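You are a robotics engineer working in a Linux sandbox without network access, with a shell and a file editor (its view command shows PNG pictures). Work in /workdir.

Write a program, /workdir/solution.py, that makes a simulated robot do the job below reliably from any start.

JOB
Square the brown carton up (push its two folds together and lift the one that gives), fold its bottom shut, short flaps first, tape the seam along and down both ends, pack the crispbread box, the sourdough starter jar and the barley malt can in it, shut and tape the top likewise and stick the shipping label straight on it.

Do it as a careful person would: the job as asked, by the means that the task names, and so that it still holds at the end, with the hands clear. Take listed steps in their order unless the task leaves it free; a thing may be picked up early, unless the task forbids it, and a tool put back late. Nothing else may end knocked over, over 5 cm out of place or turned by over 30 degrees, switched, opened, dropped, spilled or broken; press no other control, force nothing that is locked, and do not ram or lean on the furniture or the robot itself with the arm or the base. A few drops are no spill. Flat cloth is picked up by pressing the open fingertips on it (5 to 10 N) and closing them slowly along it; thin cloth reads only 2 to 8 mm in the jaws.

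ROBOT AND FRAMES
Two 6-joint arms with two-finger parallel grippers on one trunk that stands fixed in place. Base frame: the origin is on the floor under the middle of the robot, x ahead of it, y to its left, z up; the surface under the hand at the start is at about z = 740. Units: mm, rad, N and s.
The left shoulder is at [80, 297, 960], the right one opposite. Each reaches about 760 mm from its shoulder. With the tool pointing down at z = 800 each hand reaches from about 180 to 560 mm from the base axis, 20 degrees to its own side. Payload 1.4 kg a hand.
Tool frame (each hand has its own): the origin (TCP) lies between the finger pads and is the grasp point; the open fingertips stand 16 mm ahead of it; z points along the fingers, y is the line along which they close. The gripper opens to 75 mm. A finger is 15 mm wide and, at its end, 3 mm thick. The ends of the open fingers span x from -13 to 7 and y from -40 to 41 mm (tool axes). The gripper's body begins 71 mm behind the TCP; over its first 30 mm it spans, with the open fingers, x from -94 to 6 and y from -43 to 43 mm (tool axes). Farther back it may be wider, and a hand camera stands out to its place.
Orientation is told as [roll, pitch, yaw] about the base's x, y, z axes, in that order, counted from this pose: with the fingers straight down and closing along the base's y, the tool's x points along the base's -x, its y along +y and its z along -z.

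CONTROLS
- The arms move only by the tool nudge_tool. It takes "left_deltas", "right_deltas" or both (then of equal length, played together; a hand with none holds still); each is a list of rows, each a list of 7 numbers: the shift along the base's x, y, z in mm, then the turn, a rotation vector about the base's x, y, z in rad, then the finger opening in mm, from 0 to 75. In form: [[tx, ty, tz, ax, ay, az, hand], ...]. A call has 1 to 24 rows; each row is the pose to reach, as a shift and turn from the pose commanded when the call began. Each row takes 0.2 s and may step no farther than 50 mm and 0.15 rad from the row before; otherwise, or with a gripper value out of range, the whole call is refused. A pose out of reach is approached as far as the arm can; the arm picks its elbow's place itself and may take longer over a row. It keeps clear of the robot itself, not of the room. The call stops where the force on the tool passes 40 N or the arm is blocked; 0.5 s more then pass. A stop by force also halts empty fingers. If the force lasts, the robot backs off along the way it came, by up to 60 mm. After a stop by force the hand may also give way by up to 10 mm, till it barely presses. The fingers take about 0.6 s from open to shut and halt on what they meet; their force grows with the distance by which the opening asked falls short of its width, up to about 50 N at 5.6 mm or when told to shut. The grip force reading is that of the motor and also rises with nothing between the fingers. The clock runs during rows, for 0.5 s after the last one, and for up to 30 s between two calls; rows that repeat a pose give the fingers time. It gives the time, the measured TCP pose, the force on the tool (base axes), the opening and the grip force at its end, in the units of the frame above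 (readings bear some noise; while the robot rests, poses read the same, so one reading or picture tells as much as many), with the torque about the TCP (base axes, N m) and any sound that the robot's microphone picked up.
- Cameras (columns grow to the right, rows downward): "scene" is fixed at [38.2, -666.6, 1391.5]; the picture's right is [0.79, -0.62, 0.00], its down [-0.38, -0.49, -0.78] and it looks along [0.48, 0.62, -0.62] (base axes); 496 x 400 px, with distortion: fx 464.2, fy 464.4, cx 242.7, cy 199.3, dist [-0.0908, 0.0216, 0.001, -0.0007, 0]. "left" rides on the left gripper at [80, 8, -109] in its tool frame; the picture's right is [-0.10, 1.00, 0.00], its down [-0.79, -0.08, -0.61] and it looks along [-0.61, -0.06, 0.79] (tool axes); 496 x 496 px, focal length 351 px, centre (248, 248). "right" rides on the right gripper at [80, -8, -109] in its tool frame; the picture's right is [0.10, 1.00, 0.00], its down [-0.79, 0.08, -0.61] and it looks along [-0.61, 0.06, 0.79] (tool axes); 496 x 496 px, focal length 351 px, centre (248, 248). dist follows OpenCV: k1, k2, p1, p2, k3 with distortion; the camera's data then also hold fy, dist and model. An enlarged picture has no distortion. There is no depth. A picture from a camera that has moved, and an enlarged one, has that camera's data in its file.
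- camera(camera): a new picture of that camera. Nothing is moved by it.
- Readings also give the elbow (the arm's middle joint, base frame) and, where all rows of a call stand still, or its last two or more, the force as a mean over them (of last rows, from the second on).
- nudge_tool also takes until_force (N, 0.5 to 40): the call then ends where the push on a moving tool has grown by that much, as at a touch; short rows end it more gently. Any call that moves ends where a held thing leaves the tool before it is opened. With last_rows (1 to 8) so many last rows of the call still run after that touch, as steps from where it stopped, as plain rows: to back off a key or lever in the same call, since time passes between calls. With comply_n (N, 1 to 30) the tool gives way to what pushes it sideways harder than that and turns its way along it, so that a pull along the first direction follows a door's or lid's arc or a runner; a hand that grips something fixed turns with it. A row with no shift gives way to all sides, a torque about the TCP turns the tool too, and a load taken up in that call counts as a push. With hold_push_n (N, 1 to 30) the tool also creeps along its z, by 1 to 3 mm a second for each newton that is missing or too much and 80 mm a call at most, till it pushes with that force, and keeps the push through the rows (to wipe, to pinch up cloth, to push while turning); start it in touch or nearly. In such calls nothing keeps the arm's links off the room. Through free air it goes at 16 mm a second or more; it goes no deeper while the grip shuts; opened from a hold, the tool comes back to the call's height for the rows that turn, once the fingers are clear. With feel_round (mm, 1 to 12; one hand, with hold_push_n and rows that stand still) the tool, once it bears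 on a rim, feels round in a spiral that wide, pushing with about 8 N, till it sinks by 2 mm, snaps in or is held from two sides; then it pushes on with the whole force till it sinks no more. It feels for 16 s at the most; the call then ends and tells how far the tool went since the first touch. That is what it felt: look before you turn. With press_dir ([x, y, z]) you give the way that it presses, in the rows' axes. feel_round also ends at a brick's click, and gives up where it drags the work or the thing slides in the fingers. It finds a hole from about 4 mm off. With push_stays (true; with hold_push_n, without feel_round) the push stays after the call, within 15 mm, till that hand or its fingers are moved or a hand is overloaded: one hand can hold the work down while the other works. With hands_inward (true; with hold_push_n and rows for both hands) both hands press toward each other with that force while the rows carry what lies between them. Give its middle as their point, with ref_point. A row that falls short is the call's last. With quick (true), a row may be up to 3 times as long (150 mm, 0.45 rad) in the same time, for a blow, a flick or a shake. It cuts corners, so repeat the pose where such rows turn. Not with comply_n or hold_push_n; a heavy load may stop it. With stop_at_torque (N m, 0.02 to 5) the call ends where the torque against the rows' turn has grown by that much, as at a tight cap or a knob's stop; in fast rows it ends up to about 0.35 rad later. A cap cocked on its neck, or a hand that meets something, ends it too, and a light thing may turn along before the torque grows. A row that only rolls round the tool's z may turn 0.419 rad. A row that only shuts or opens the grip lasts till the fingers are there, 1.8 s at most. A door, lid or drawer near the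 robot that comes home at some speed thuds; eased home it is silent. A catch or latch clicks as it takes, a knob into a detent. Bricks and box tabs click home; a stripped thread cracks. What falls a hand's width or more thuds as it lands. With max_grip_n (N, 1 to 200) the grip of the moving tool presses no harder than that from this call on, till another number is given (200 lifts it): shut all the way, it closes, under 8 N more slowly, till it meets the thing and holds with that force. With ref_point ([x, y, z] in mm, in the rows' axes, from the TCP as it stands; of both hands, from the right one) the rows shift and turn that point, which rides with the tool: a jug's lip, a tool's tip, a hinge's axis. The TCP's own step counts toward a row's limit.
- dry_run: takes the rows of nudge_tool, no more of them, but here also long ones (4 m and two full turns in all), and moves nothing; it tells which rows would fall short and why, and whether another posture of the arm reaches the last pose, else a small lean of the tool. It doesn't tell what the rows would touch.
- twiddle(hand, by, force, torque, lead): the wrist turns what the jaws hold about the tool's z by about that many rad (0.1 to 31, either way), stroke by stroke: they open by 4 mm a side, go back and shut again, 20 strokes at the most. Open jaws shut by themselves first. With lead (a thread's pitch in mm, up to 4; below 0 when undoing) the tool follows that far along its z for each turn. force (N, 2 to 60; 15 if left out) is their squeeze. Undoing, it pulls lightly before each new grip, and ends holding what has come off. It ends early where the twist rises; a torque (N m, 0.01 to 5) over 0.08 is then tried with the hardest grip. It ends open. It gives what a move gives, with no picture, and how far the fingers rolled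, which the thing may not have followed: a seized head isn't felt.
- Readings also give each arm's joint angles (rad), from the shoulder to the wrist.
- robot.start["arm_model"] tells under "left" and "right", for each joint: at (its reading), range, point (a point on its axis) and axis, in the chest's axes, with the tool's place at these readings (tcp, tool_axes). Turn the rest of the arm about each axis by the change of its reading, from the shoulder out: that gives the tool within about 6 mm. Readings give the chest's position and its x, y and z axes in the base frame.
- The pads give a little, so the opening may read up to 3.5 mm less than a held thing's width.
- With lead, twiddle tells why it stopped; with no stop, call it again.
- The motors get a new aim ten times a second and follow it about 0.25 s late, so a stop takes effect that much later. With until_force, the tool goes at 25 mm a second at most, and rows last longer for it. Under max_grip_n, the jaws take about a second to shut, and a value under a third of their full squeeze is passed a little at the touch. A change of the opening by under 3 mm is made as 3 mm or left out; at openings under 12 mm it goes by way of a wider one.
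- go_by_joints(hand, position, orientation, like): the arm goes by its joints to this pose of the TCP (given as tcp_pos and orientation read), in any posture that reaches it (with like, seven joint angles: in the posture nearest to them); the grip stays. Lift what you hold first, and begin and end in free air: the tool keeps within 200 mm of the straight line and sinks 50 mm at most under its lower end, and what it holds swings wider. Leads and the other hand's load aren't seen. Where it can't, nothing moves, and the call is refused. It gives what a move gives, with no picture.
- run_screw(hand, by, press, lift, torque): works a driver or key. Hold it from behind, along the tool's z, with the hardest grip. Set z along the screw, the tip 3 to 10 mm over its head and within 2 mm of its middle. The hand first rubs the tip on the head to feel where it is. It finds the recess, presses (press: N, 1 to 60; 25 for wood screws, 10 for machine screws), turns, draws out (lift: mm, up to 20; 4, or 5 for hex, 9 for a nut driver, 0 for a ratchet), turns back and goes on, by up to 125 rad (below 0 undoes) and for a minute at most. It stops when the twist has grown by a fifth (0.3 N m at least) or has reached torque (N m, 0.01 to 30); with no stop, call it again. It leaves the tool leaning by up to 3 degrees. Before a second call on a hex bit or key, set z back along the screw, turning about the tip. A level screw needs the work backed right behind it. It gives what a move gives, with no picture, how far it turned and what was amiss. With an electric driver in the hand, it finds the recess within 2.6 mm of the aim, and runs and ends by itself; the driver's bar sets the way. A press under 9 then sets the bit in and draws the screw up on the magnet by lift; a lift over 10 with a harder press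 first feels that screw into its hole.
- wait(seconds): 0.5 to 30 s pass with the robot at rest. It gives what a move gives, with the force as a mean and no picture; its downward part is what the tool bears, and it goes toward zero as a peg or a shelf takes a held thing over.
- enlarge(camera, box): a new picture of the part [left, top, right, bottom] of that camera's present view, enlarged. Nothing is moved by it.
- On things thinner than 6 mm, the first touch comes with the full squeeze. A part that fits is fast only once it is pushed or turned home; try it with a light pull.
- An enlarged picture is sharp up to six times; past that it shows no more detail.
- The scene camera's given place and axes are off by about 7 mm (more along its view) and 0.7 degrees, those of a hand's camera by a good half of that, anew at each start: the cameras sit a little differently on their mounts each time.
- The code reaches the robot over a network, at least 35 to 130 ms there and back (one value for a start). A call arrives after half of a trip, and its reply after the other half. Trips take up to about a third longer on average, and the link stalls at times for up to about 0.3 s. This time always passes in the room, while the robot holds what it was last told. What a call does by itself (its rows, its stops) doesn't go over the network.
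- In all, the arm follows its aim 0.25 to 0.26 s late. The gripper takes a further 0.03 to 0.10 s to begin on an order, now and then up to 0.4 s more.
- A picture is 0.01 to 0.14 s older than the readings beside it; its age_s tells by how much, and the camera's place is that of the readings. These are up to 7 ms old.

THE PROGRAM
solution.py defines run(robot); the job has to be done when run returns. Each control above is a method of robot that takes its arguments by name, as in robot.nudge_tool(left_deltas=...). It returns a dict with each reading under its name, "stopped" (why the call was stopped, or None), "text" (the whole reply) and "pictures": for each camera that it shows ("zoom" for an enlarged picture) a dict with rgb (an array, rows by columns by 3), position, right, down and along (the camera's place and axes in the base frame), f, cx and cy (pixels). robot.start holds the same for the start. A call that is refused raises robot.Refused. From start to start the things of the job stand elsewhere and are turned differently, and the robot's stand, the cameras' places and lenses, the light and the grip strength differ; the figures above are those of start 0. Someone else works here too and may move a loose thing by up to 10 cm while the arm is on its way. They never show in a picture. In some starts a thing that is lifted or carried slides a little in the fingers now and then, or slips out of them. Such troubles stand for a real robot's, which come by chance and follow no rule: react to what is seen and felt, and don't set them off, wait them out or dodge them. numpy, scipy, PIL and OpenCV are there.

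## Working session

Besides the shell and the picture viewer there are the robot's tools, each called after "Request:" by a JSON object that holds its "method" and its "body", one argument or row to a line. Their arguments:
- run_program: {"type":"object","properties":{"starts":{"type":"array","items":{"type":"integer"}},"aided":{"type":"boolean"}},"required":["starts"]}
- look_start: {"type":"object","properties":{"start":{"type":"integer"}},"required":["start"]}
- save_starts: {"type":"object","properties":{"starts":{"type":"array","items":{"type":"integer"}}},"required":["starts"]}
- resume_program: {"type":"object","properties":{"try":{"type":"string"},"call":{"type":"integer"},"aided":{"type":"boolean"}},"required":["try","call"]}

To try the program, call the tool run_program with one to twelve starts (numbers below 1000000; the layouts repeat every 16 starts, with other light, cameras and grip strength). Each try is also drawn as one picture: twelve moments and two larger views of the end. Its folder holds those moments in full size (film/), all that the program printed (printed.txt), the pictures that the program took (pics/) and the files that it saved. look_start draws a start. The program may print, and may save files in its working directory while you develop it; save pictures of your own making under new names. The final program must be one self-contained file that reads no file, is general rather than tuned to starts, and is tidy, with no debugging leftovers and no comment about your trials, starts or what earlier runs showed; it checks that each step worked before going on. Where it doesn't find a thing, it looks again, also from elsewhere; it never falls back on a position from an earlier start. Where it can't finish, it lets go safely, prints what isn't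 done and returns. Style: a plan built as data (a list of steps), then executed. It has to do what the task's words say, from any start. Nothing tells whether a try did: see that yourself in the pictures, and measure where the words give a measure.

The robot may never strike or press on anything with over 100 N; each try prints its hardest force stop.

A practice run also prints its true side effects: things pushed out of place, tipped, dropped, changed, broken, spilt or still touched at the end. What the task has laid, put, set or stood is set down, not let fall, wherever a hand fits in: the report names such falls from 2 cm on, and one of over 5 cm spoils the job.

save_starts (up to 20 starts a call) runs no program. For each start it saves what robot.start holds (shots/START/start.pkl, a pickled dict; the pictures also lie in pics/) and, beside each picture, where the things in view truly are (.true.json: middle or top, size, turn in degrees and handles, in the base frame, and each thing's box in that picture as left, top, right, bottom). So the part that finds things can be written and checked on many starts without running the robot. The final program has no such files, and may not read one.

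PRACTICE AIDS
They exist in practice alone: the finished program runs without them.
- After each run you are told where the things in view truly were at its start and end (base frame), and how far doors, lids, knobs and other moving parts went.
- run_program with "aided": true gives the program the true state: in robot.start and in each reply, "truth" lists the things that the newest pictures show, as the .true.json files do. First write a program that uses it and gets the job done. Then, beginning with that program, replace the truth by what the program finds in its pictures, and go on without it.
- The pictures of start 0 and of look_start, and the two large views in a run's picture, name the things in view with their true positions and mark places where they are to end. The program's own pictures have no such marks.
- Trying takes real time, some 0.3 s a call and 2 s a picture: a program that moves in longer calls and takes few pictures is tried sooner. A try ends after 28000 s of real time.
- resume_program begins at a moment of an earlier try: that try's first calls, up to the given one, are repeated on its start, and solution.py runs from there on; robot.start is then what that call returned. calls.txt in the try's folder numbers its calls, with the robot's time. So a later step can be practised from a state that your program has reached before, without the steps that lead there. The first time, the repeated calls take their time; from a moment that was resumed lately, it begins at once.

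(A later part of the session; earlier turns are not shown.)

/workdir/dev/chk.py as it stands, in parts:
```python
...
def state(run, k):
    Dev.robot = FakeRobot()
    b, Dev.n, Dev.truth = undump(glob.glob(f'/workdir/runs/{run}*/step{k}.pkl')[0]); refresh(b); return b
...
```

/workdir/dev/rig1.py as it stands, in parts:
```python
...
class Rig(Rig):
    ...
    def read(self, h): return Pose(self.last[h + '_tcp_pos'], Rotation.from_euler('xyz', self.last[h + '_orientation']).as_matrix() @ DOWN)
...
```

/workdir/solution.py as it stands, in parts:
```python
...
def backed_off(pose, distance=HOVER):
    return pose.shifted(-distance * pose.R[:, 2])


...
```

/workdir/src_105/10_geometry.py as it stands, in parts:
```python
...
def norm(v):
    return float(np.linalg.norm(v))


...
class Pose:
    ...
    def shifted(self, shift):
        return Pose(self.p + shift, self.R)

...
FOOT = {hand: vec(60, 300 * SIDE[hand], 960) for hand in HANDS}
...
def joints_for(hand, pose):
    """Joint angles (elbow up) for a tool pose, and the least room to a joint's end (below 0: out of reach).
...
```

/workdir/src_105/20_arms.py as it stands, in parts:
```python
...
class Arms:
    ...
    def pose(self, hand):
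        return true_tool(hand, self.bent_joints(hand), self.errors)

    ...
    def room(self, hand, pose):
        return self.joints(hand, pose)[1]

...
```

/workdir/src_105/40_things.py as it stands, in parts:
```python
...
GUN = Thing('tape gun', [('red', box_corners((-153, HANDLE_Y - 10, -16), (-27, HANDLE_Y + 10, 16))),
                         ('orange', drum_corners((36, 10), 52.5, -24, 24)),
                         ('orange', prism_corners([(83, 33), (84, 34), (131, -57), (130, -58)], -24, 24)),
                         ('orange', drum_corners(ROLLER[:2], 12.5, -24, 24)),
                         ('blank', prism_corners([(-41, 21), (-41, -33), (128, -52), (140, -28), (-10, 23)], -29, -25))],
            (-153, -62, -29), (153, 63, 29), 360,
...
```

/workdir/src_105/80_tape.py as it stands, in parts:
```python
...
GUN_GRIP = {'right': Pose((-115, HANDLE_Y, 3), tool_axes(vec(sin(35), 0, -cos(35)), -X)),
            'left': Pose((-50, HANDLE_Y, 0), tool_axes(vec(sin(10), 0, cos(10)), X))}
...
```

```bash
cd /workdir; grep -n "tape gun" runs/105_start22/log.txt | cut -c1-200 | head; python3 - <<'EOF'
exec(open('/workdir/dev/chk.py').read())
import glob
for f in sorted(glob.glob('/workdir/runs/*/step1.pkl'))[-26:]:
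    r = f.split('/')[-2]
    try: b = state(r, 1)
    except Exception as e: continue
    g = b.things[GUN.name]; p = g.pose * GUN_GRIP['right']
    print(r, 'L', int(r.split('start')[1]) % 16, g.pose.p.round(), round(g.pose.yaw), 'grip', p.p.round(), 'r %.0f' % norm((p.p - FOOT['right'])[:2]), 'room %.2f %.2f lift %.2f' % (b.arms.room('right', p), b.arms.room('right', backed_off(p)), b.arms.room('right', p.shifted(75 * Z))), joints_for('right', p)[0].round(2))
EOF
sed -n '/^def joints_for/,/^def /p' src/10_geometry.py; grep -n "JOINT_RANGE" src/10_geometry.py | head -3
```

```text
4:   tape gun [444.9 -572.6 769.0] yaw -164.6 | err [-163.1 -80.6 0.0] yaw 15.0 tilt 0 (old) m=0.94
102:== step 7 after call 159 clock 277.8 real 467 fetch the tape gun for the bottom
106:Could not fetch the tape gun for the bottom: the right hand cannot reach [ 576. -518.  809.].
114:== step 7 after call 169 clock 291.6 real 486 fetch the tape gun for the bottom
118:Could not fetch the tape gun for the bottom: the right hand cannot reach [ 576. -518.  809.].
126:== step 7 after call 179 clock 305.3 real 504 fetch the tape gun for the bottom
130:Could not fetch the tape gun for the bottom: the right hand cannot reach [ 576. -518.  809.].
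085_start5 L 5 [ 613. -267.  769.] -10 grip [ 496. -264.  772.] r 438 room 0.96 0.88 lift 1.05 [ 0.1  0.6  2.  -0.1  1.7  0.2]
088_start5 L 5 [ 613. -266.  769.] -10 grip [ 496. -264.  772.] r 438 room 0.96 0.88 lift 1.05 [ 0.1  0.6  2.  -0.1  1.7  0.2]
088_start6 L 6 [ 605. -492.  769.] 15 grip [ 499. -540.  772.] r 500 room 1.08 1.06 lift 0.93 [-0.6  0.8  1.5  0.3  1.1 -0.8]
090_start26 L 10 [ 718. -325.  769.] 3 grip [ 604. -350.  772.] r 546 room 1.00 1.20 lift 0.87 [-0.1  0.9  1.4  0.2  1.5 -0.1]
090_start28 L 12 [ 590. -353.  769.] 1 grip [ 475. -374.  772.] r 421 room 0.86 0.79 lift 0.96 [-0.2  0.6  2.1 -0.1  1.4 -0.2]
090_start30 L 14 [ 679. -351.  769.] 4 grip [ 565. -376.  772.] r 511 room 1.15 1.31 lift 1.01 [-0.2  0.8  1.6  0.1  1.4 -0.2]
100_start27 L 11 [ 742. -268.  769.] 0 grip [ 627. -286.  772.] r 567 room 0.76 0.97 lift 0.64 [0.  1.  1.3 0.3 1.6 0. ]
100_start30 L 14 [ 679. -351.  769.] 3 grip [ 565. -376.  772.] r 511 room 1.15 1.31 lift 1.01 [-0.2  0.8  1.6  0.1  1.4 -0.2]
101_start16 L 0 [ 566. -292.  769.] 10 grip [ 455. -330.  772.] r 397 room 0.84 0.77 lift 0.93 [-0.1  0.5  2.2 -0.2  1.4 -0.2]
101_start17 L 1 [ 616. -314.  769.] -8 grip [ 500. -317.  772.] r 440 room 1.06 0.97 lift 1.14 [-0.   0.6  2.  -0.1  1.6  0.1]
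102_start23 L 7 [ 686. -370.  769.] -9 grip [ 569. -371.  772.] r 514 room 1.06 1.27 lift 0.93 [-0.1  0.8  1.6  0.1  1.6  0. ]
102_start43 L 11 [ 743. -267.  769.] -1 grip [ 628. -284.  772.] r 568 room 0.76 0.97 lift 0.63 [0.  1.  1.3 0.3 1.6 0. ]
102_start44 L 12 [ 591. -353.  769.] 2 grip [ 476. -374.  772.] r 423 room 0.87 0.79 lift 0.96 [-0.2  0.6  2.1 -0.1  1.4 -0.2]
102_start45 L 13 [ 598. -300.  769.] -8 grip [ 482. -301.  772.] r 422 room 0.86 0.78 lift 0.95 [ 0.   0.6  2.1 -0.1  1.7  0.1]
104_start24 L 8 [ 658. -208.  769.] -7 grip [ 542. -213.  772.] r 490 room 1.21 1.12 lift 1.25 [0.2 0.7 1.8 0.1 1.8 0.3]
104_start25 L 9 [ 641. -336.  769.] 10 grip [ 531. -374.  772.] r 477 room 1.28 1.23 lift 1.18 [-0.2  0.7  1.8  0.   1.4 -0.3]
104_start39 L 7 [ 687. -364.  769.] -7 grip [ 571. -368.  772.] r 515 room 1.05 1.26 lift 0.92 [-0.1  0.8  1.6  0.1  1.6 -0. ]
104_start61 L 13 [ 598. -299.  769.] -8 grip [ 482. -302.  772.] r 422 room 0.87 0.79 lift 0.96 [ 0.   0.5  2.1 -0.1  1.7  0.1]
105_start18 L 2 [ 619. -423.  769.] 8 grip [ 507. -458.  772.] r 474 room 1.24 1.21 lift 1.19 [-0.4  0.7  1.8  0.1  1.3 -0.5]
105_start19 L 3 [ 647. -426.  769.] 12 grip [ 538. -467.  772.] r 506 room 1.20 1.19 lift 1.06 [-0.4  0.8  1.6  0.2  1.2 -0.5]
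105_start20 L 4 [ 592. -336.  769.] 10 grip [ 481. -373.  772.] r 428 room 1.05 0.97 lift 1.13 [-0.2  0.6  2.1 -0.1  1.4 -0.3]
105_start22 L 6 [ 445. -573.  769.] -165 grip [ 551. -524.  772.] r 540 room -0.80 -1.05 lift -0.90 [-0.4  1.5  0.2  1.9  1.9  2.6]
105_start31 L 15 [ 689. -305.  769.] -8 grip [ 573. -309.  772.] r 513 room 1.13 1.32 lift 1.00 [-0.   0.8  1.6  0.1  1.6  0.1]
105_start42 L 10 [ 715. -327.  769.] 4 grip [ 602. -352.  772.] r 544 room 1.00 1.20 lift 0.87 [-0.1  0.9  1.4  0.2  1.5 -0.1]
105_start46 L 14 [ 679. -352.  769.] 3 grip [ 565. -377.  772.] r 511 room 1.14 1.32 lift 1.00 [-0.2  0.8  1.6  0.1  1.4 -0.2]
105_start59 L 11 [ 742. -267.  769.] 0 grip [ 627. -285.  772.] r 568 room 0.77 0.98 lift 0.64 [0.  1.  1.3 0.3 1.6 0. ]
def joints_for(hand, pose):
    """Joint angles (elbow up) for a tool pose, and the least room to a joint's end (below 0: out of reach).

    A millimetre short of the arm's full stretch counts as 0.01 rad.
    """
    s = SIDE[hand]
    centre = pose.p - pose.R @ HAND - FOOT[hand]
    swing = math.atan2(centre[1], centre[0])
    local = spin(Z, -swing) @ pose.R
    sideways = math.asin(np.clip(local[1, 2], -1, 1))
    pitch = math.atan2(-local[0, 2], -local[2, 2])
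    rest = (spin(Y, pitch) @ spin(X, sideways)).T @ local @ DOWN
    out = math.hypot(centre[0], centre[1]) - 20 - WRIST[2] * math.sin(pitch)
    up = centre[2] - WRIST[2] * math.cos(pitch)
    upper, fore = norm(UPPER_ARM), norm(FOREARM)
    cosine = (out ** 2 + up ** 2 - upper ** 2 - fore ** 2) / (2 * upper * fore)
    bend = math.acos(np.clip(cosine, -1, 1))
    shoulder = math.atan2(out, up) - math.atan2(fore * math.sin(bend), upper + fore * math.cos(bend))
    elbow = bend + math.atan2(FOREARM[2], FOREARM[0])
    q = vec(-s * swing, shoulder, elbow, wrap(pitch + math.pi - shoulder - elbow, 2 * math.pi),
            math.pi / 2 + s * sideways, s * math.atan2(rest[1, 0], rest[0, 0]))
    slack = upper + fore - math.hypot(out, up) - 4
    return q, min(np.min(q - JOINT_RANGE[:, 0]), np.min(JOINT_RANGE[:, 1] - q), slack / 100)


def down(yaw=0.0, lean=0.0, side=0.0):
137:JOINT_RANGE = np.array([[-2.583, 3.019], [-1.536, 2.059], [0.035, 3.054],
209:    return q, min(np.min(q - JOINT_RANGE[:, 0]), np.min(JOINT_RANGE[:, 1] - q), slack / 100)
```

```bash
cd /workdir; sed -n '/== step 7/,/== step 8/p' runs/105_start19/log.txt | cut -c1-250 | head -70; sed -n '/== step 9/,/== step 10/p' runs/105_start19/log.txt | cut -c1-250 | head -70
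```

```text
== step 7 after call 141 clock 252.7 real 408 fetch the tape gun for the bottom
[143]  r tip=[429.1 -89.8 1008.0] e=[-1.8 -1.6 -2.9] eR=[-0.8 0.4 0.0] F=[4.8 0.8 0.0] gap=60.0
[146] see tape gun [644.9 -426.2 769.0] yaw 12.1 | err [0.9 1.8 0.0] yaw 12.0 tilt 0 m=0.74 moved 2
[147]  r tip=[546.6 -466.6 762.0] e=[-1.1 -0.8 1.4] eR=[-0.5 0.1 -0.2] F=[-6.5 2.0 1.8] gap=60.0
[148]  r tip=[547.5 -467.1 762.3] e=[-0.2 -1.2 1.7] eR=[-0.4 -0.0 -0.4] F=[-6.9 2.2 2.5] gap=22.0
[149]  r tip=[547.6 -467.1 762.3] e=[-0.1 -1.2 1.7] eR=[-0.4 -0.0 -0.4] F=[-6.7 1.8 2.5] gap=22.0
[151]  r tip=[549.2 -466.9 764.4] e=[1.4 -1.0 2.8] eR=[-0.4 -0.3 -0.4] F=[-1.7 0.0 -4.6] gap=21.7
[152]  r tip=[555.5 -469.5 844.2] e=[7.5 -3.4 8.3] eR=[-1.1 -1.9 -0.5] F=[-0.9 -0.7 -6.2] gap=22.0
   fits [np.float64(0.59), np.float64(0.81), np.float64(0.79)]
[154] in right tape gun [646.6 -431.2 874.8] yaw 11.8 | err [-0.4 0.8 45.8] yaw 11.0 tilt 10 my tilt 7.9 grip at [-110.5 -18.3 -5.1] change [-7.4 0.0 -21.1] [0.0 -6.1 0.0] m=0.81 doubt [8.7 4.9 3.8] gap 22.0
[157]  l tip=[237.2 322.9 949.0] e=[-1.5 -1.2 -0.1] eR=[-0.4 0.0 -0.2] F=[2.3 -0.3 0.9] gap=60.0
   fits [0, 0, 0]
[162] in right tape gun [489.8 -146.1 1070.3] yaw -2.2 | err [5.8 -56.1 -2.7] yaw 31.0 tilt 106 my tilt 89.1 grip at [-110.5 -18.3 -5.1] change [0.0 0.0 0.0] [0.0 0.0 0.0] NOT FOUND gap 21.7
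[163]  l tip=[472.0 -129.5 1065.5] e=[27.0 31.5 -23.9] eR=[3.4 4.0 7.4] F=[-7.1 15.2 -3.5] gap=59.7
[164]  l tip=[470.3 -138.7 1066.6] e=[25.5 22.2 -22.8] eR=[3.2 3.4 6.6] F=[-4.4 13.8 -1.8] gap=60.0
[165]  l tip=[464.2 -146.4 1073.3] e=[19.7 14.6 -16.3] eR=[2.7 1.8 5.5] F=[3.2 10.0 -4.3] gap=60.0
[166]  l tip=[451.2 -154.5 1075.7] e=[7.6 6.5 -14.0] eR=[2.3 1.5 2.3] F=[0.5 9.6 -5.8] gap=0.0
[167]  l tip=[425.4 -173.2 1102.3] e=[-16.4 -12.3 11.7] eR=[-1.2 -2.4 -4.0] F=[-0.5 4.3 -3.4] gap=59.7
[168]  l tip=[417.9 -111.8 1117.4] e=[-16.5 -20.2 19.0] eR=[-2.1 -3.5 -4.5] F=[4.2 -3.7 0.0] gap=59.7
TROUBLE 7 Trouble('the fingers have missed the tape gun') hand_over:2075 < fetch_gun:2112
[168]  true [451.3 27.9 866.0] ex[-85 -53   0] ey[   0    0 -100] yaw -148.1 fold 87 bbf=53 fbf=51 lbf=94 rbf=94
Could not fetch the tape gun for the bottom: the fingers have missed the tape gun.
== recover after call 168
[169]  l tip=[398.5 -128.2 1133.3] e=[-18.1 -16.6 15.6] eR=[-1.8 -2.9 -4.4] F=[-4.5 4.2 -1.4] gap=59.7
[170]  l tip=[399.2 -69.2 1174.1] e=[-15.6 -17.5 17.4] eR=[-2.0 -4.1 -4.4] F=[-1.1 -1.5 -3.6] gap=59.7
[171]  r tip=[393.5 -119.2 1140.6] e=[-2.0 0.7 2.4] eR=[0.7 0.3 0.5] F=[4.6 -2.9 -1.6] gap=21.7
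[172]  r tip=[393.0 -118.5 1242.9] e=[-2.5 1.3 4.6] eR=[1.0 -0.0 0.6] F=[-4.5 2.0 -9.1] gap=21.7
[176] see carton [451.7 29.5 865.7] yaw -148.3 fold 88 flaps [[52, 92, 55, 92], [0, 0, 0, 0]] | err [0.4 1.7 -0.3] 0.2deg fold 87 bb=53 fb=51 lb=94 rb=94 m=0.91 moved 1
   recovered; held {'right': 'tape gun'} packed set()
== step 7 after call 176 clock 311.3 real 511 fetch the tape gun for the bottom
   fits [np.float64(0.6), np.float64(0.84), np.float64(0.43)]
[180] in right tape gun [649.1 -425.2 838.2] yaw 11.7 | err [-0.9 1.8 -0.8] yaw 12.0 tilt 18 my tilt 17.4 grip at [-115.5 -18.3 7.3] change [-12.4 -0.0 -18.4] [0.0 -17.2 -0.0] m=0.84 doubt [5.7 2.4 2.4] gap 22.0
[181]  r tip=[549.5 -467.6 788.2] e=[5.8 -1.7 4.8] eR=[-0.3 -1.8 -0.2] F=[-9.3 3.6 -3.5] gap=21.7
[183]  r tip=[556.4 -470.9 764.9] e=[12.3 -4.8 3.4] eR=[-1.0 -3.0 -0.7] F=[-3.7 1.0 2.6] gap=21.7
[184]  r tip=[547.0 -468.9 758.6] e=[3.5 -2.8 -2.6] eR=[-0.7 -0.9 -0.7] F=[-2.7 0.3 0.6] gap=59.7
[185]  r tip=[547.0 -468.8 758.5] e=[3.5 -2.7 -2.7] eR=[-0.7 -0.9 -0.7] F=[-2.5 -0.4 1.0] gap=59.7
[186]  r tip=[531.6 -468.9 815.4] e=[-0.8 -0.6 0.4] eR=[-0.6 0.2 -0.0] F=[0.6 -0.1 -3.0] gap=59.7
[188] see tape gun [661.4 -431.8 769.0] yaw 10.1 | err [1.4 0.2 0.0] yaw 10.0 tilt 0 m=0.89 moved 16
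[192] see tape gun [661.0 -431.4 769.0] yaw 10.1 | err [1.0 0.6 0.0] yaw 10.0 tilt 0 m=0.71 moved 1
[193]  r tip=[561.8 -468.6 762.3] e=[-0.6 -1.0 1.7] eR=[-0.2 -0.0 -0.3] F=[-5.7 2.1 1.6] gap=59.7
[194]  r tip=[564.2 -467.9 763.5] e=[1.7 -0.4 2.7] eR=[-0.1 -0.7 0.1] F=[-5.0 1.4 2.7] gap=59.7
[195]  r tip=[561.8 -468.2 759.4] e=[-0.5 -0.7 -1.1] eR=[-0.2 0.4 0.2] F=[-6.1 3.1 0.6] gap=59.7
[196]  r tip=[560.5 -468.3 758.5] e=[-1.7 -0.7 -1.9] eR=[-0.2 0.8 0.2] F=[-7.3 1.7 2.2] gap=21.7
[198]  r tip=[560.7 -467.7 759.3] e=[-1.5 -0.2 -2.2] eR=[-0.2 0.8 0.2] F=[-2.4 0.7 -4.2] gap=21.7
[199]  r tip=[570.1 -471.6 841.2] e=[7.4 -3.9 5.2] eR=[-1.4 -1.8 0.2] F=[0.0 0.2 -6.0] gap=21.7
   fits [np.float64(0.56), np.float64(0.77), np.float64(0.7)]
[201] in right tape gun [663.8 -435.1 876.4] yaw 10.5 | err [-2.2 0.9 33.4] yaw 10.0 tilt 3 my tilt 9.9 grip at [-113.1 -18.3 -5.5] change [-7.5 0.0 -20.6] [-0.0 -7.5 -0.0] m=0.77 doubt [8.9 4.6 3.9] gap 21.7
[204]  l tip=[237.8 322.9 948.5] e=[-1.0 -1.2 -0.7] eR=[-0.4 -0.1 -0.4] F=[2.6 -0.8 1.6] gap=59.7
   fits [0, 0, np.float64(0.68)]
[209] in right tape gun [485.7 -92.8 1073.6] yaw 28.7 | err [2.7 -0.8 0.6] yaw 30.0 tilt 105 my tilt 104.6 grip at [-116.2 -18.3 0.5] change [27.7 0.0 42.2] [0.0 22.4 -0.0] m=0.68 doubt [1.8 1.2 0.3] gap 21.7
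[210]  l tip=[447.6 -125.0 1090.4] e=[2.6 0.8 2.4] eR=[-0.6 -0.4 0.4] F=[-3.0 4.0 -2.9] gap=59.7
[211]  l tip=[444.4 -125.8 1088.1] e=[-0.6 -0.1 0.4] eR=[0.2 -0.2 0.1] F=[-4.5 5.5 -2.9] gap=59.7
[212]  l tip=[443.9 -125.8 1087.0] e=[-1.1 -0.1 -0.7] eR=[0.5 -0.0 -0.0] F=[-4.4 5.7 0.2] gap=21.7
[215]  l tip=[443.4 -125.1 1085.2] e=[-1.5 0.6 -2.4] eR=[0.7 0.4 0.1] F=[-5.5 5.2 -4.6] gap=21.7
[215]  r tip=[400.4 -120.9 1130.3] e=[0.3 0.7 0.2] eR=[-0.2 -0.8 -0.0] F=[5.6 -2.5 1.9] gap=21.7
[216]  r tip=[401.1 -121.6 1129.1] e=[1.0 -0.0 -0.9] eR=[-0.3 -0.8 -0.1] F=[0.5 -0.6 -0.3] gap=59.7
[217]  r tip=[377.0 -183.5 1152.1] e=[-0.8 0.6 -0.2] eR=[0.2 -0.1 0.1] F=[-3.9 5.2 -2.1] gap=59.7
== step 8 after call 217 clock 373.3 real 625 tape the bottom
== step 9 after call 265 clock 453.1 real 810 put the tape gun back after the bottom
   fits [np.float64(0.66), np.float64(0.66), np.float64(0.49)]
[270] in left tape gun [486.1 -140.9 1069.0] yaw 0.8 | err [1.1 -0.9 -0.0] yaw 0.0 tilt 90 my tilt 90.7 grip at [-46.9 -18.3 1.8] change [-1.0 0.0 2.4] [-0.0 0.3 0.0] m=0.66 doubt [2.3 2.2 0.6] gap 21.7
[271]  r tip=[400.6 -133.0 1128.8] e=[0.3 0.4 -0.7] eR=[-0.2 -0.0 -0.0] F=[0.3 -1.8 3.5] gap=59.7
[272]  r tip=[402.5 -133.4 1128.8] e=[2.1 0.1 -0.8] eR=[0.0 -0.2 -0.3] F=[0.0 -3.1 3.0] gap=21.7
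[275]  l tip=[439.1 -160.1 1089.9] e=[-0.0 0.8 -0.6] eR=[0.4 -0.1 -0.6] F=[-3.3 3.9 -0.7] gap=21.7
[275]  r tip=[403.0 -133.4 1127.8] e=[2.6 0.1 -1.8] eR=[-0.1 0.0 -0.4] F=[-1.2 -1.6 -1.9] gap=21.7
[276]  l tip=[439.7 -160.3 1091.6] e=[0.6 0.6 0.9] eR=[0.1 -0.4 -0.6] F=[-4.8 3.6 -0.7] gap=59.7
[277]  l tip=[431.6 -93.6 1103.1] e=[0.7 -1.8 4.0] eR=[-0.4 -0.6 -0.3] F=[4.4 -3.5 1.3] gap=59.7
   fits [np.float64(0.55), np.float64(0.8), np.float64(0.72)]
[283] in right tape gun [640.9 -426.0 832.6] yaw 11.6 | err [-3.1 2.0 31.6] yaw 12.0 tilt 6 my tilt 6.3 grip at [-108.7 -18.3 -4.6] change [-6.6 0.0 -18.9] [-0.0 -6.4 -0.0] m=0.80 doubt [8.4 4.6 3.7] gap 22.0
[284]  r tip=[576.0 -468.5 795.5] e=[20.9 -4.9 20.7] eR=[-0.9 -5.6 0.7] F=[-7.5 3.4 0.3] gap=21.7
[286]  r tip=[579.4 -472.2 768.5] e=[24.3 -8.2 15.7] eR=[-2.1 -5.9 0.4] F=[0.5 -0.7 3.6] gap=21.7
[287]  r tip=[557.1 -466.5 749.7] e=[2.9 -2.6 -2.2] eR=[-1.0 -1.0 0.0] F=[-0.4 -0.5 1.4] gap=59.7
[288]  r tip=[557.0 -466.3 749.5] e=[2.8 -2.4 -2.4] eR=[-1.1 -0.9 0.1] F=[-0.6 -1.2 0.9] gap=59.7
[289]  r tip=[528.9 -467.5 800.1] e=[0.7 1.4 -0.1] eR=[0.2 0.0 0.0] F=[5.7 -1.9 -1.7] gap=59.7
[291] see tape gun [675.5 -436.7 769.0] yaw 11.7 | err [2.5 0.3 0.0] yaw 12.0 tilt 0 m=0.77 moved 31
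TROUBLE 9 Trouble('the tape gun is not back in its place') put_gun_back:2102
[291]  true [451.1 28.9 866.0] ex[-85 -53   0] ey[   0    0 -100] yaw -148.1 fold 87 bbf=90 fbf=90 lbf=94 rbf=94
Could not put the tape gun back after the bottom: the tape gun is not back in its place.
== recover after call 291
[292]  l tip=[237.1 324.9 949.3] e=[-0.2 0.1 -0.0] eR=[-0.0 -0.0 -0.0] F=[3.1 0.3 0.7] gap=59.7
[293]  l tip=[237.6 325.9 1009.2] e=[3.2 0.6 -0.0] eR=[0.4 -0.5 0.3] F=[-2.5 -1.9 -3.4] gap=59.7
[294]  r tip=[523.9 -464.7 796.6] e=[-2.9 2.1 -2.6] eR=[0.4 0.5 0.1] F=[6.2 -2.3 -2.0] gap=59.7
[295]  r tip=[499.7 -471.0 887.3] e=[0.6 2.0 0.2] eR=[0.1 -0.1 0.4] F=[-0.3 0.9 -3.1] gap=59.7
[299] see carton [452.0 29.4 865.7] yaw -148.1 fold 87 flaps [[90, 90, 90, 90], [0, 0, 0, 0]] | err [-0.3 0.5 -0.3] 0.0deg fold 87 bb=90 fb=90 lb=94 rb=94 m=0.78 moved 1
   recovered; held {} packed set()
== step 9 after call 299 clock 507.6 real 898 put the tape gun back after the bottom
[301]  r tip=[428.7 -83.3 1014.2] e=[-2.2 3.7 3.1] eR=[0.2 -0.1 0.7] F=[1.1 1.2 -1.6] gap=59.7
[304] see tape gun [674.2 -433.0 769.0] yaw 12.2 | err [1.2 4.0 0.0] yaw 12.0 tilt 0 m=0.63 moved 4
[305]  r tip=[576.4 -473.1 761.7] e=[-0.7 -0.2 1.1] eR=[-0.4 0.1 -0.4] F=[-6.8 3.4 1.6] gap=59.7
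[306]  r tip=[577.3 -473.5 762.5] e=[0.2 -0.6 1.9] eR=[-0.4 -0.0 -0.4] F=[-5.5 1.6 2.4] gap=21.7
[308]  r tip=[578.4 -473.3 763.9] e=[1.3 -0.4 2.3] eR=[-0.4 -0.2 -0.4] F=[-3.7 1.7 -4.7] gap=21.7
[309]  r tip=[585.4 -476.1 845.4] e=[7.9 -3.1 9.4] eR=[-1.2 -2.0 -0.4] F=[0.9 -0.2 -4.9] gap=22.0
   fits [np.float64(0.73), np.float64(0.81), np.float64(0.71)]
[311] in right tape gun [678.8 -438.0 843.3] yaw 11.7 | err [1.8 1.0 -0.7] yaw 12.0 tilt 3 my tilt 3.8 grip at [-111.7 -18.3 5.9] change [9.8 0.0 6.7] [0.0 5.2 0.0] m=0.81 doubt [7.9 4.5 3.6] gap 22.0
   fits [np.float64(0.47), np.float64(0.48), np.float64(0.76)]
[314] in right tape gun [649.7 -423.4 795.3] yaw 12.1 | err [1.7 1.6 0.3] yaw 12.0 tilt 11 my tilt 10.7 grip at [-115.5 -18.3 4.6] change [13.1 0.0 16.6] [0.0 11.2 0.0] m=0.76 doubt [1.6 1.7 0.3] gap 21.7
[315]  r tip=[549.5 -461.6 788.0] e=[-1.6 2.5 0.3] eR=[0.2 0.8 0.2] F=[0.9 0.9 -1.9] gap=22.0
[318]  r tip=[560.3 -464.5 774.3] e=[8.7 -0.5 7.7] eR=[-0.3 -2.8 0.8] F=[0.5 0.3 2.0] gap=21.7
[319]  r tip=[554.4 -461.2 768.3] e=[3.0 2.7 2.0] eR=[0.5 -1.4 0.7] F=[-0.8 0.1 2.5] gap=59.7
[320]  r tip=[554.2 -461.2 768.1] e=[2.9 2.7 1.8] eR=[0.6 -1.4 0.8] F=[-1.1 0.0 1.6] gap=59.7
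[321]  r tip=[509.7 -471.8 800.2] e=[0.5 1.0 -0.1] eR=[-0.0 -0.1 0.3] F=[4.1 -1.9 -2.4] gap=59.7
[323] see tape gun [654.3 -429.4 769.0] yaw 12.9 | err [1.3 0.6 0.0] yaw 13.0 tilt 0 m=0.62 moved 9
   least room step 9 0.05 l J4
== step 10 after call 323 clock 538.0 real 938 check the tape on the bottom
== step 99 after call 625 clock 1045.7 real 1773 END FAILED
```

```bash
cd /workdir; rm -f tmp/a.png; dev/see 105_start19 154 162 201 283 314; head -12 runs/105_start22/log.txt | cut -c1-200; sed -n '/== step 18/,$p' runs/105_start19/log.txt | grep -v "tip=" | cut -c1-230
```

```text
== step 0 after call 0 clock 0.0 real 0 find the things
edge 355.0 ends [-674.0 354.3]
   carton [487.4 -127.4 746.1] yaw -72.9 fold 2 flaps [[0, 0, 0, 0], [0, 0, 0, 0]] | err [-1.0 1.1 -0.5] 0.4deg fold 2  m=0.88
   tape gun [444.9 -572.6 769.0] yaw -164.6 | err [-163.1 -80.6 0.0] yaw 15.0 tilt 0 (old) m=0.94
   label feeder [527.0 293.7 815.0] yaw -0.6 | err [0.0 0.7 0.0] yaw -90.0 tilt 0 m=0.67
   crispbread box [521.4 135.3 773.0] yaw 12.6 | err [0.4 1.3 0.0] yaw 13.0 tilt 0 m=0.76
   sourdough starter jar [392.9 -392.4 776.0] yaw 0.0 | err [-1.1 0.6 0.0] yaw -170.0 tilt 0 m=0.82
   barley malt can [493.3 -346.5 775.0] yaw 0.0 | err [0.3 0.5 0.0] yaw -90.0 tilt 0 m=0.74
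== step 1 after call 29 clock 33.4 real 120 clear a place for the carton
[32] see barley malt can [492.3 -348.6 775.0] yaw 0.0 | err [-0.7 -1.6 0.0] yaw -90.0 tilt 0 m=0.77 moved 2
[33]  r tip=[493.1 -353.7 774.9] e=[-0.1 -0.7 0.5] eR=[-0.4 -0.1 0.1] F=[0.0 0.7 1.6] gap=75.0
[34]  r tip=[492.3 -353.9 773.0] e=[-0.7 -0.8 -1.4] eR=[-0.4 0.1 0.3] F=[-1.7 1.2 3.4] gap=51.1
== step 18 after call 536 clock 926.0 real 1569 put the tape gun back after the top
   fits [np.float64(0.66), np.float64(0.66), 0]
[541] in left tape gun [486.7 -143.0 1073.4] yaw 0.7 | err [1.7 -1.0 0.4] yaw 0.0 tilt 90 my tilt 90.0 grip at [-45.1 -18.3 0.4] change [-1.7 -0.0 4.5] [0.0 0.7 -0.0] m=0.66 doubt [2.2 2.1 0.6] gap 21.7
   fits [np.float64(0.57), np.float64(0.82), np.float64(0.73)]
[554] in right tape gun [642.2 -427.1 831.0] yaw 11.8 | err [-2.8 1.9 26.0] yaw 12.0 tilt 4 my tilt 6.4 grip at [-109.4 -18.3 -1.5] change [-6.7 0.0 -16.3] [0.0 -6.4 0.0] m=0.82 doubt [7.7 4.5 3.5] gap 22.0
[562] see tape gun [676.5 -434.3 769.0] yaw 10.6 | err [2.5 1.7 0.0] yaw 10.0 tilt 0 m=0.75 moved 31
TROUBLE 18 Trouble('the tape gun is not back in its place') put_gun_back:2102
[562]  true [454.7 32.3 792.0] ex[85 53  0] ey[  0   0 100] yaw 31.9 fold 88 bbf=90? btf=90 fbf=90 ftf=90 lbf=90 ltf=93 rbf=90? rtf=90?
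Could not put the tape gun back after the top: the tape gun is not back in its place.
== recover after call 562
[570] see carton [454.4 33.9 792.5] yaw 32.3 fold 87 flaps [[90, 90, 90, 90], [90, 90, 90, 90]] | err [-0.3 1.6 0.5] 0.3deg fold 88 bb=90 bt=90 fb=90 ft=90 lb=90 lt=93 rb=90? rt=90 m=0.84 moved 1
   recovered; held {} packed {'crispbread box', 'barley malt can', 'sourdough starter jar'}
== step 18 after call 570 clock 980.7 real 1674 put the tape gun back after the top
[575] see tape gun [675.5 -431.6 769.0] yaw 10.6 | err [1.5 4.4 0.0] yaw 10.0 tilt 0 m=0.56 moved 3
   fits [np.float64(0.61), np.float64(0.81), np.float64(0.67)]
[583] in right tape gun [675.4 -433.4 873.2] yaw 11.0 | err [-0.6 1.6 35.2] yaw 11.0 tilt 6 my tilt 7.4 grip at [-108.1 -18.3 -3.4] change [-5.6 0.0 -19.0] [-0.0 -5.7 0.0] m=0.81 doubt [8.2 4.8 3.7] gap 21.7
   fits [np.float64(0.7), np.float64(0.39), np.float64(0.45)]
[586] in right tape gun [664.0 -430.6 849.9] yaw 12.6 | err [-1.0 5.4 47.9] yaw 12.0 tilt 14 my tilt 5.4 grip at [-108.1 -18.3 -9.4] change [-3.3 0.0 -5.7] [0.0 -0.3 -0.0] m=0.70 doubt [4.8 2.7 1.9] gap 21.7
[594] see tape gun [680.1 -441.3 769.0] yaw 10.1 | err [3.1 1.7 0.0] yaw 10.0 tilt 0 m=0.69 moved 37
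TROUBLE 18 Trouble('the tape gun is not back in its place') put_gun_back:2102
[594]  true [454.8 32.2 792.0] ex[85 53  0] ey[  0   0 100] yaw 31.9 fold 88 bbf=90? btf=90 fbf=90 ftf=90 lbf=90 ltf=93 rbf=90? rtf=90
Could not put the tape gun back after the top: the tape gun is not back in its place.
== recover after call 594
[602] see carton [454.4 34.0 792.5] yaw 32.2 fold 87 flaps [[90, 90, 90, 90], [90, 90, 90, 90]] | err [-0.3 1.6 0.5] 0.3deg fold 88 bb=90 bt=90 fb=90 ft=90 lb=90 lt=93 rb=90? rt=90 m=0.84 moved 0
   recovered; held {} packed {'crispbread box', 'barley malt can', 'sourdough starter jar'}
== step 18 after call 602 clock 1019.3 real 1733 put the tape gun back after the top
[607] see tape gun [678.6 -439.9 769.0] yaw 9.9 | err [1.6 3.1 0.0] yaw 10.0 tilt 0 m=0.67 moved 2
   fits [np.float64(0.6), np.float64(0.81), np.float64(0.72)]
[614] in right tape gun [680.0 -445.0 873.7] yaw 9.9 | err [-1.0 2.0 31.7] yaw 10.0 tilt 4 my tilt 8.3 grip at [-110.7 -18.3 -2.5] change [-7.1 0.0 -18.9] [0.0 -6.3 -0.0] m=0.81 doubt [8.2 4.6 3.7] gap 22.0
   fits [np.float64(0.7), np.float64(0.83), np.float64(0.67)]
[617] in right tape gun [652.7 -430.3 843.2] yaw 11.7 | err [-2.3 2.7 47.2] yaw 12.0 tilt 11 my tilt 7.7 grip at [-110.6 -18.3 -7.6] change [-6.6 -0.0 -15.4] [-0.0 -6.0 -0.0] m=0.83 doubt [4.7 2.2 1.8] gap 21.7
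[625] see tape gun [678.0 -436.0 769.0] yaw 12.1 | err [2.0 1.0 0.0] yaw 12.0 tilt 0 m=0.81 moved 33
TROUBLE 18 Trouble('the tape gun is not back in its place') put_gun_back:2102
[625]  true [454.8 32.2 792.0] ex[85 53  0] ey[  0   0 100] yaw 31.9 fold 88 bbf=90? btf=90 fbf=90 ftf=90 lbf=90 ltf=93 rbf=90? rtf=90
Could not put the tape gun back after the top: the tape gun is not back in its place.
== step 99 after call 625 clock 1045.7 real 1773 END FAILED
```

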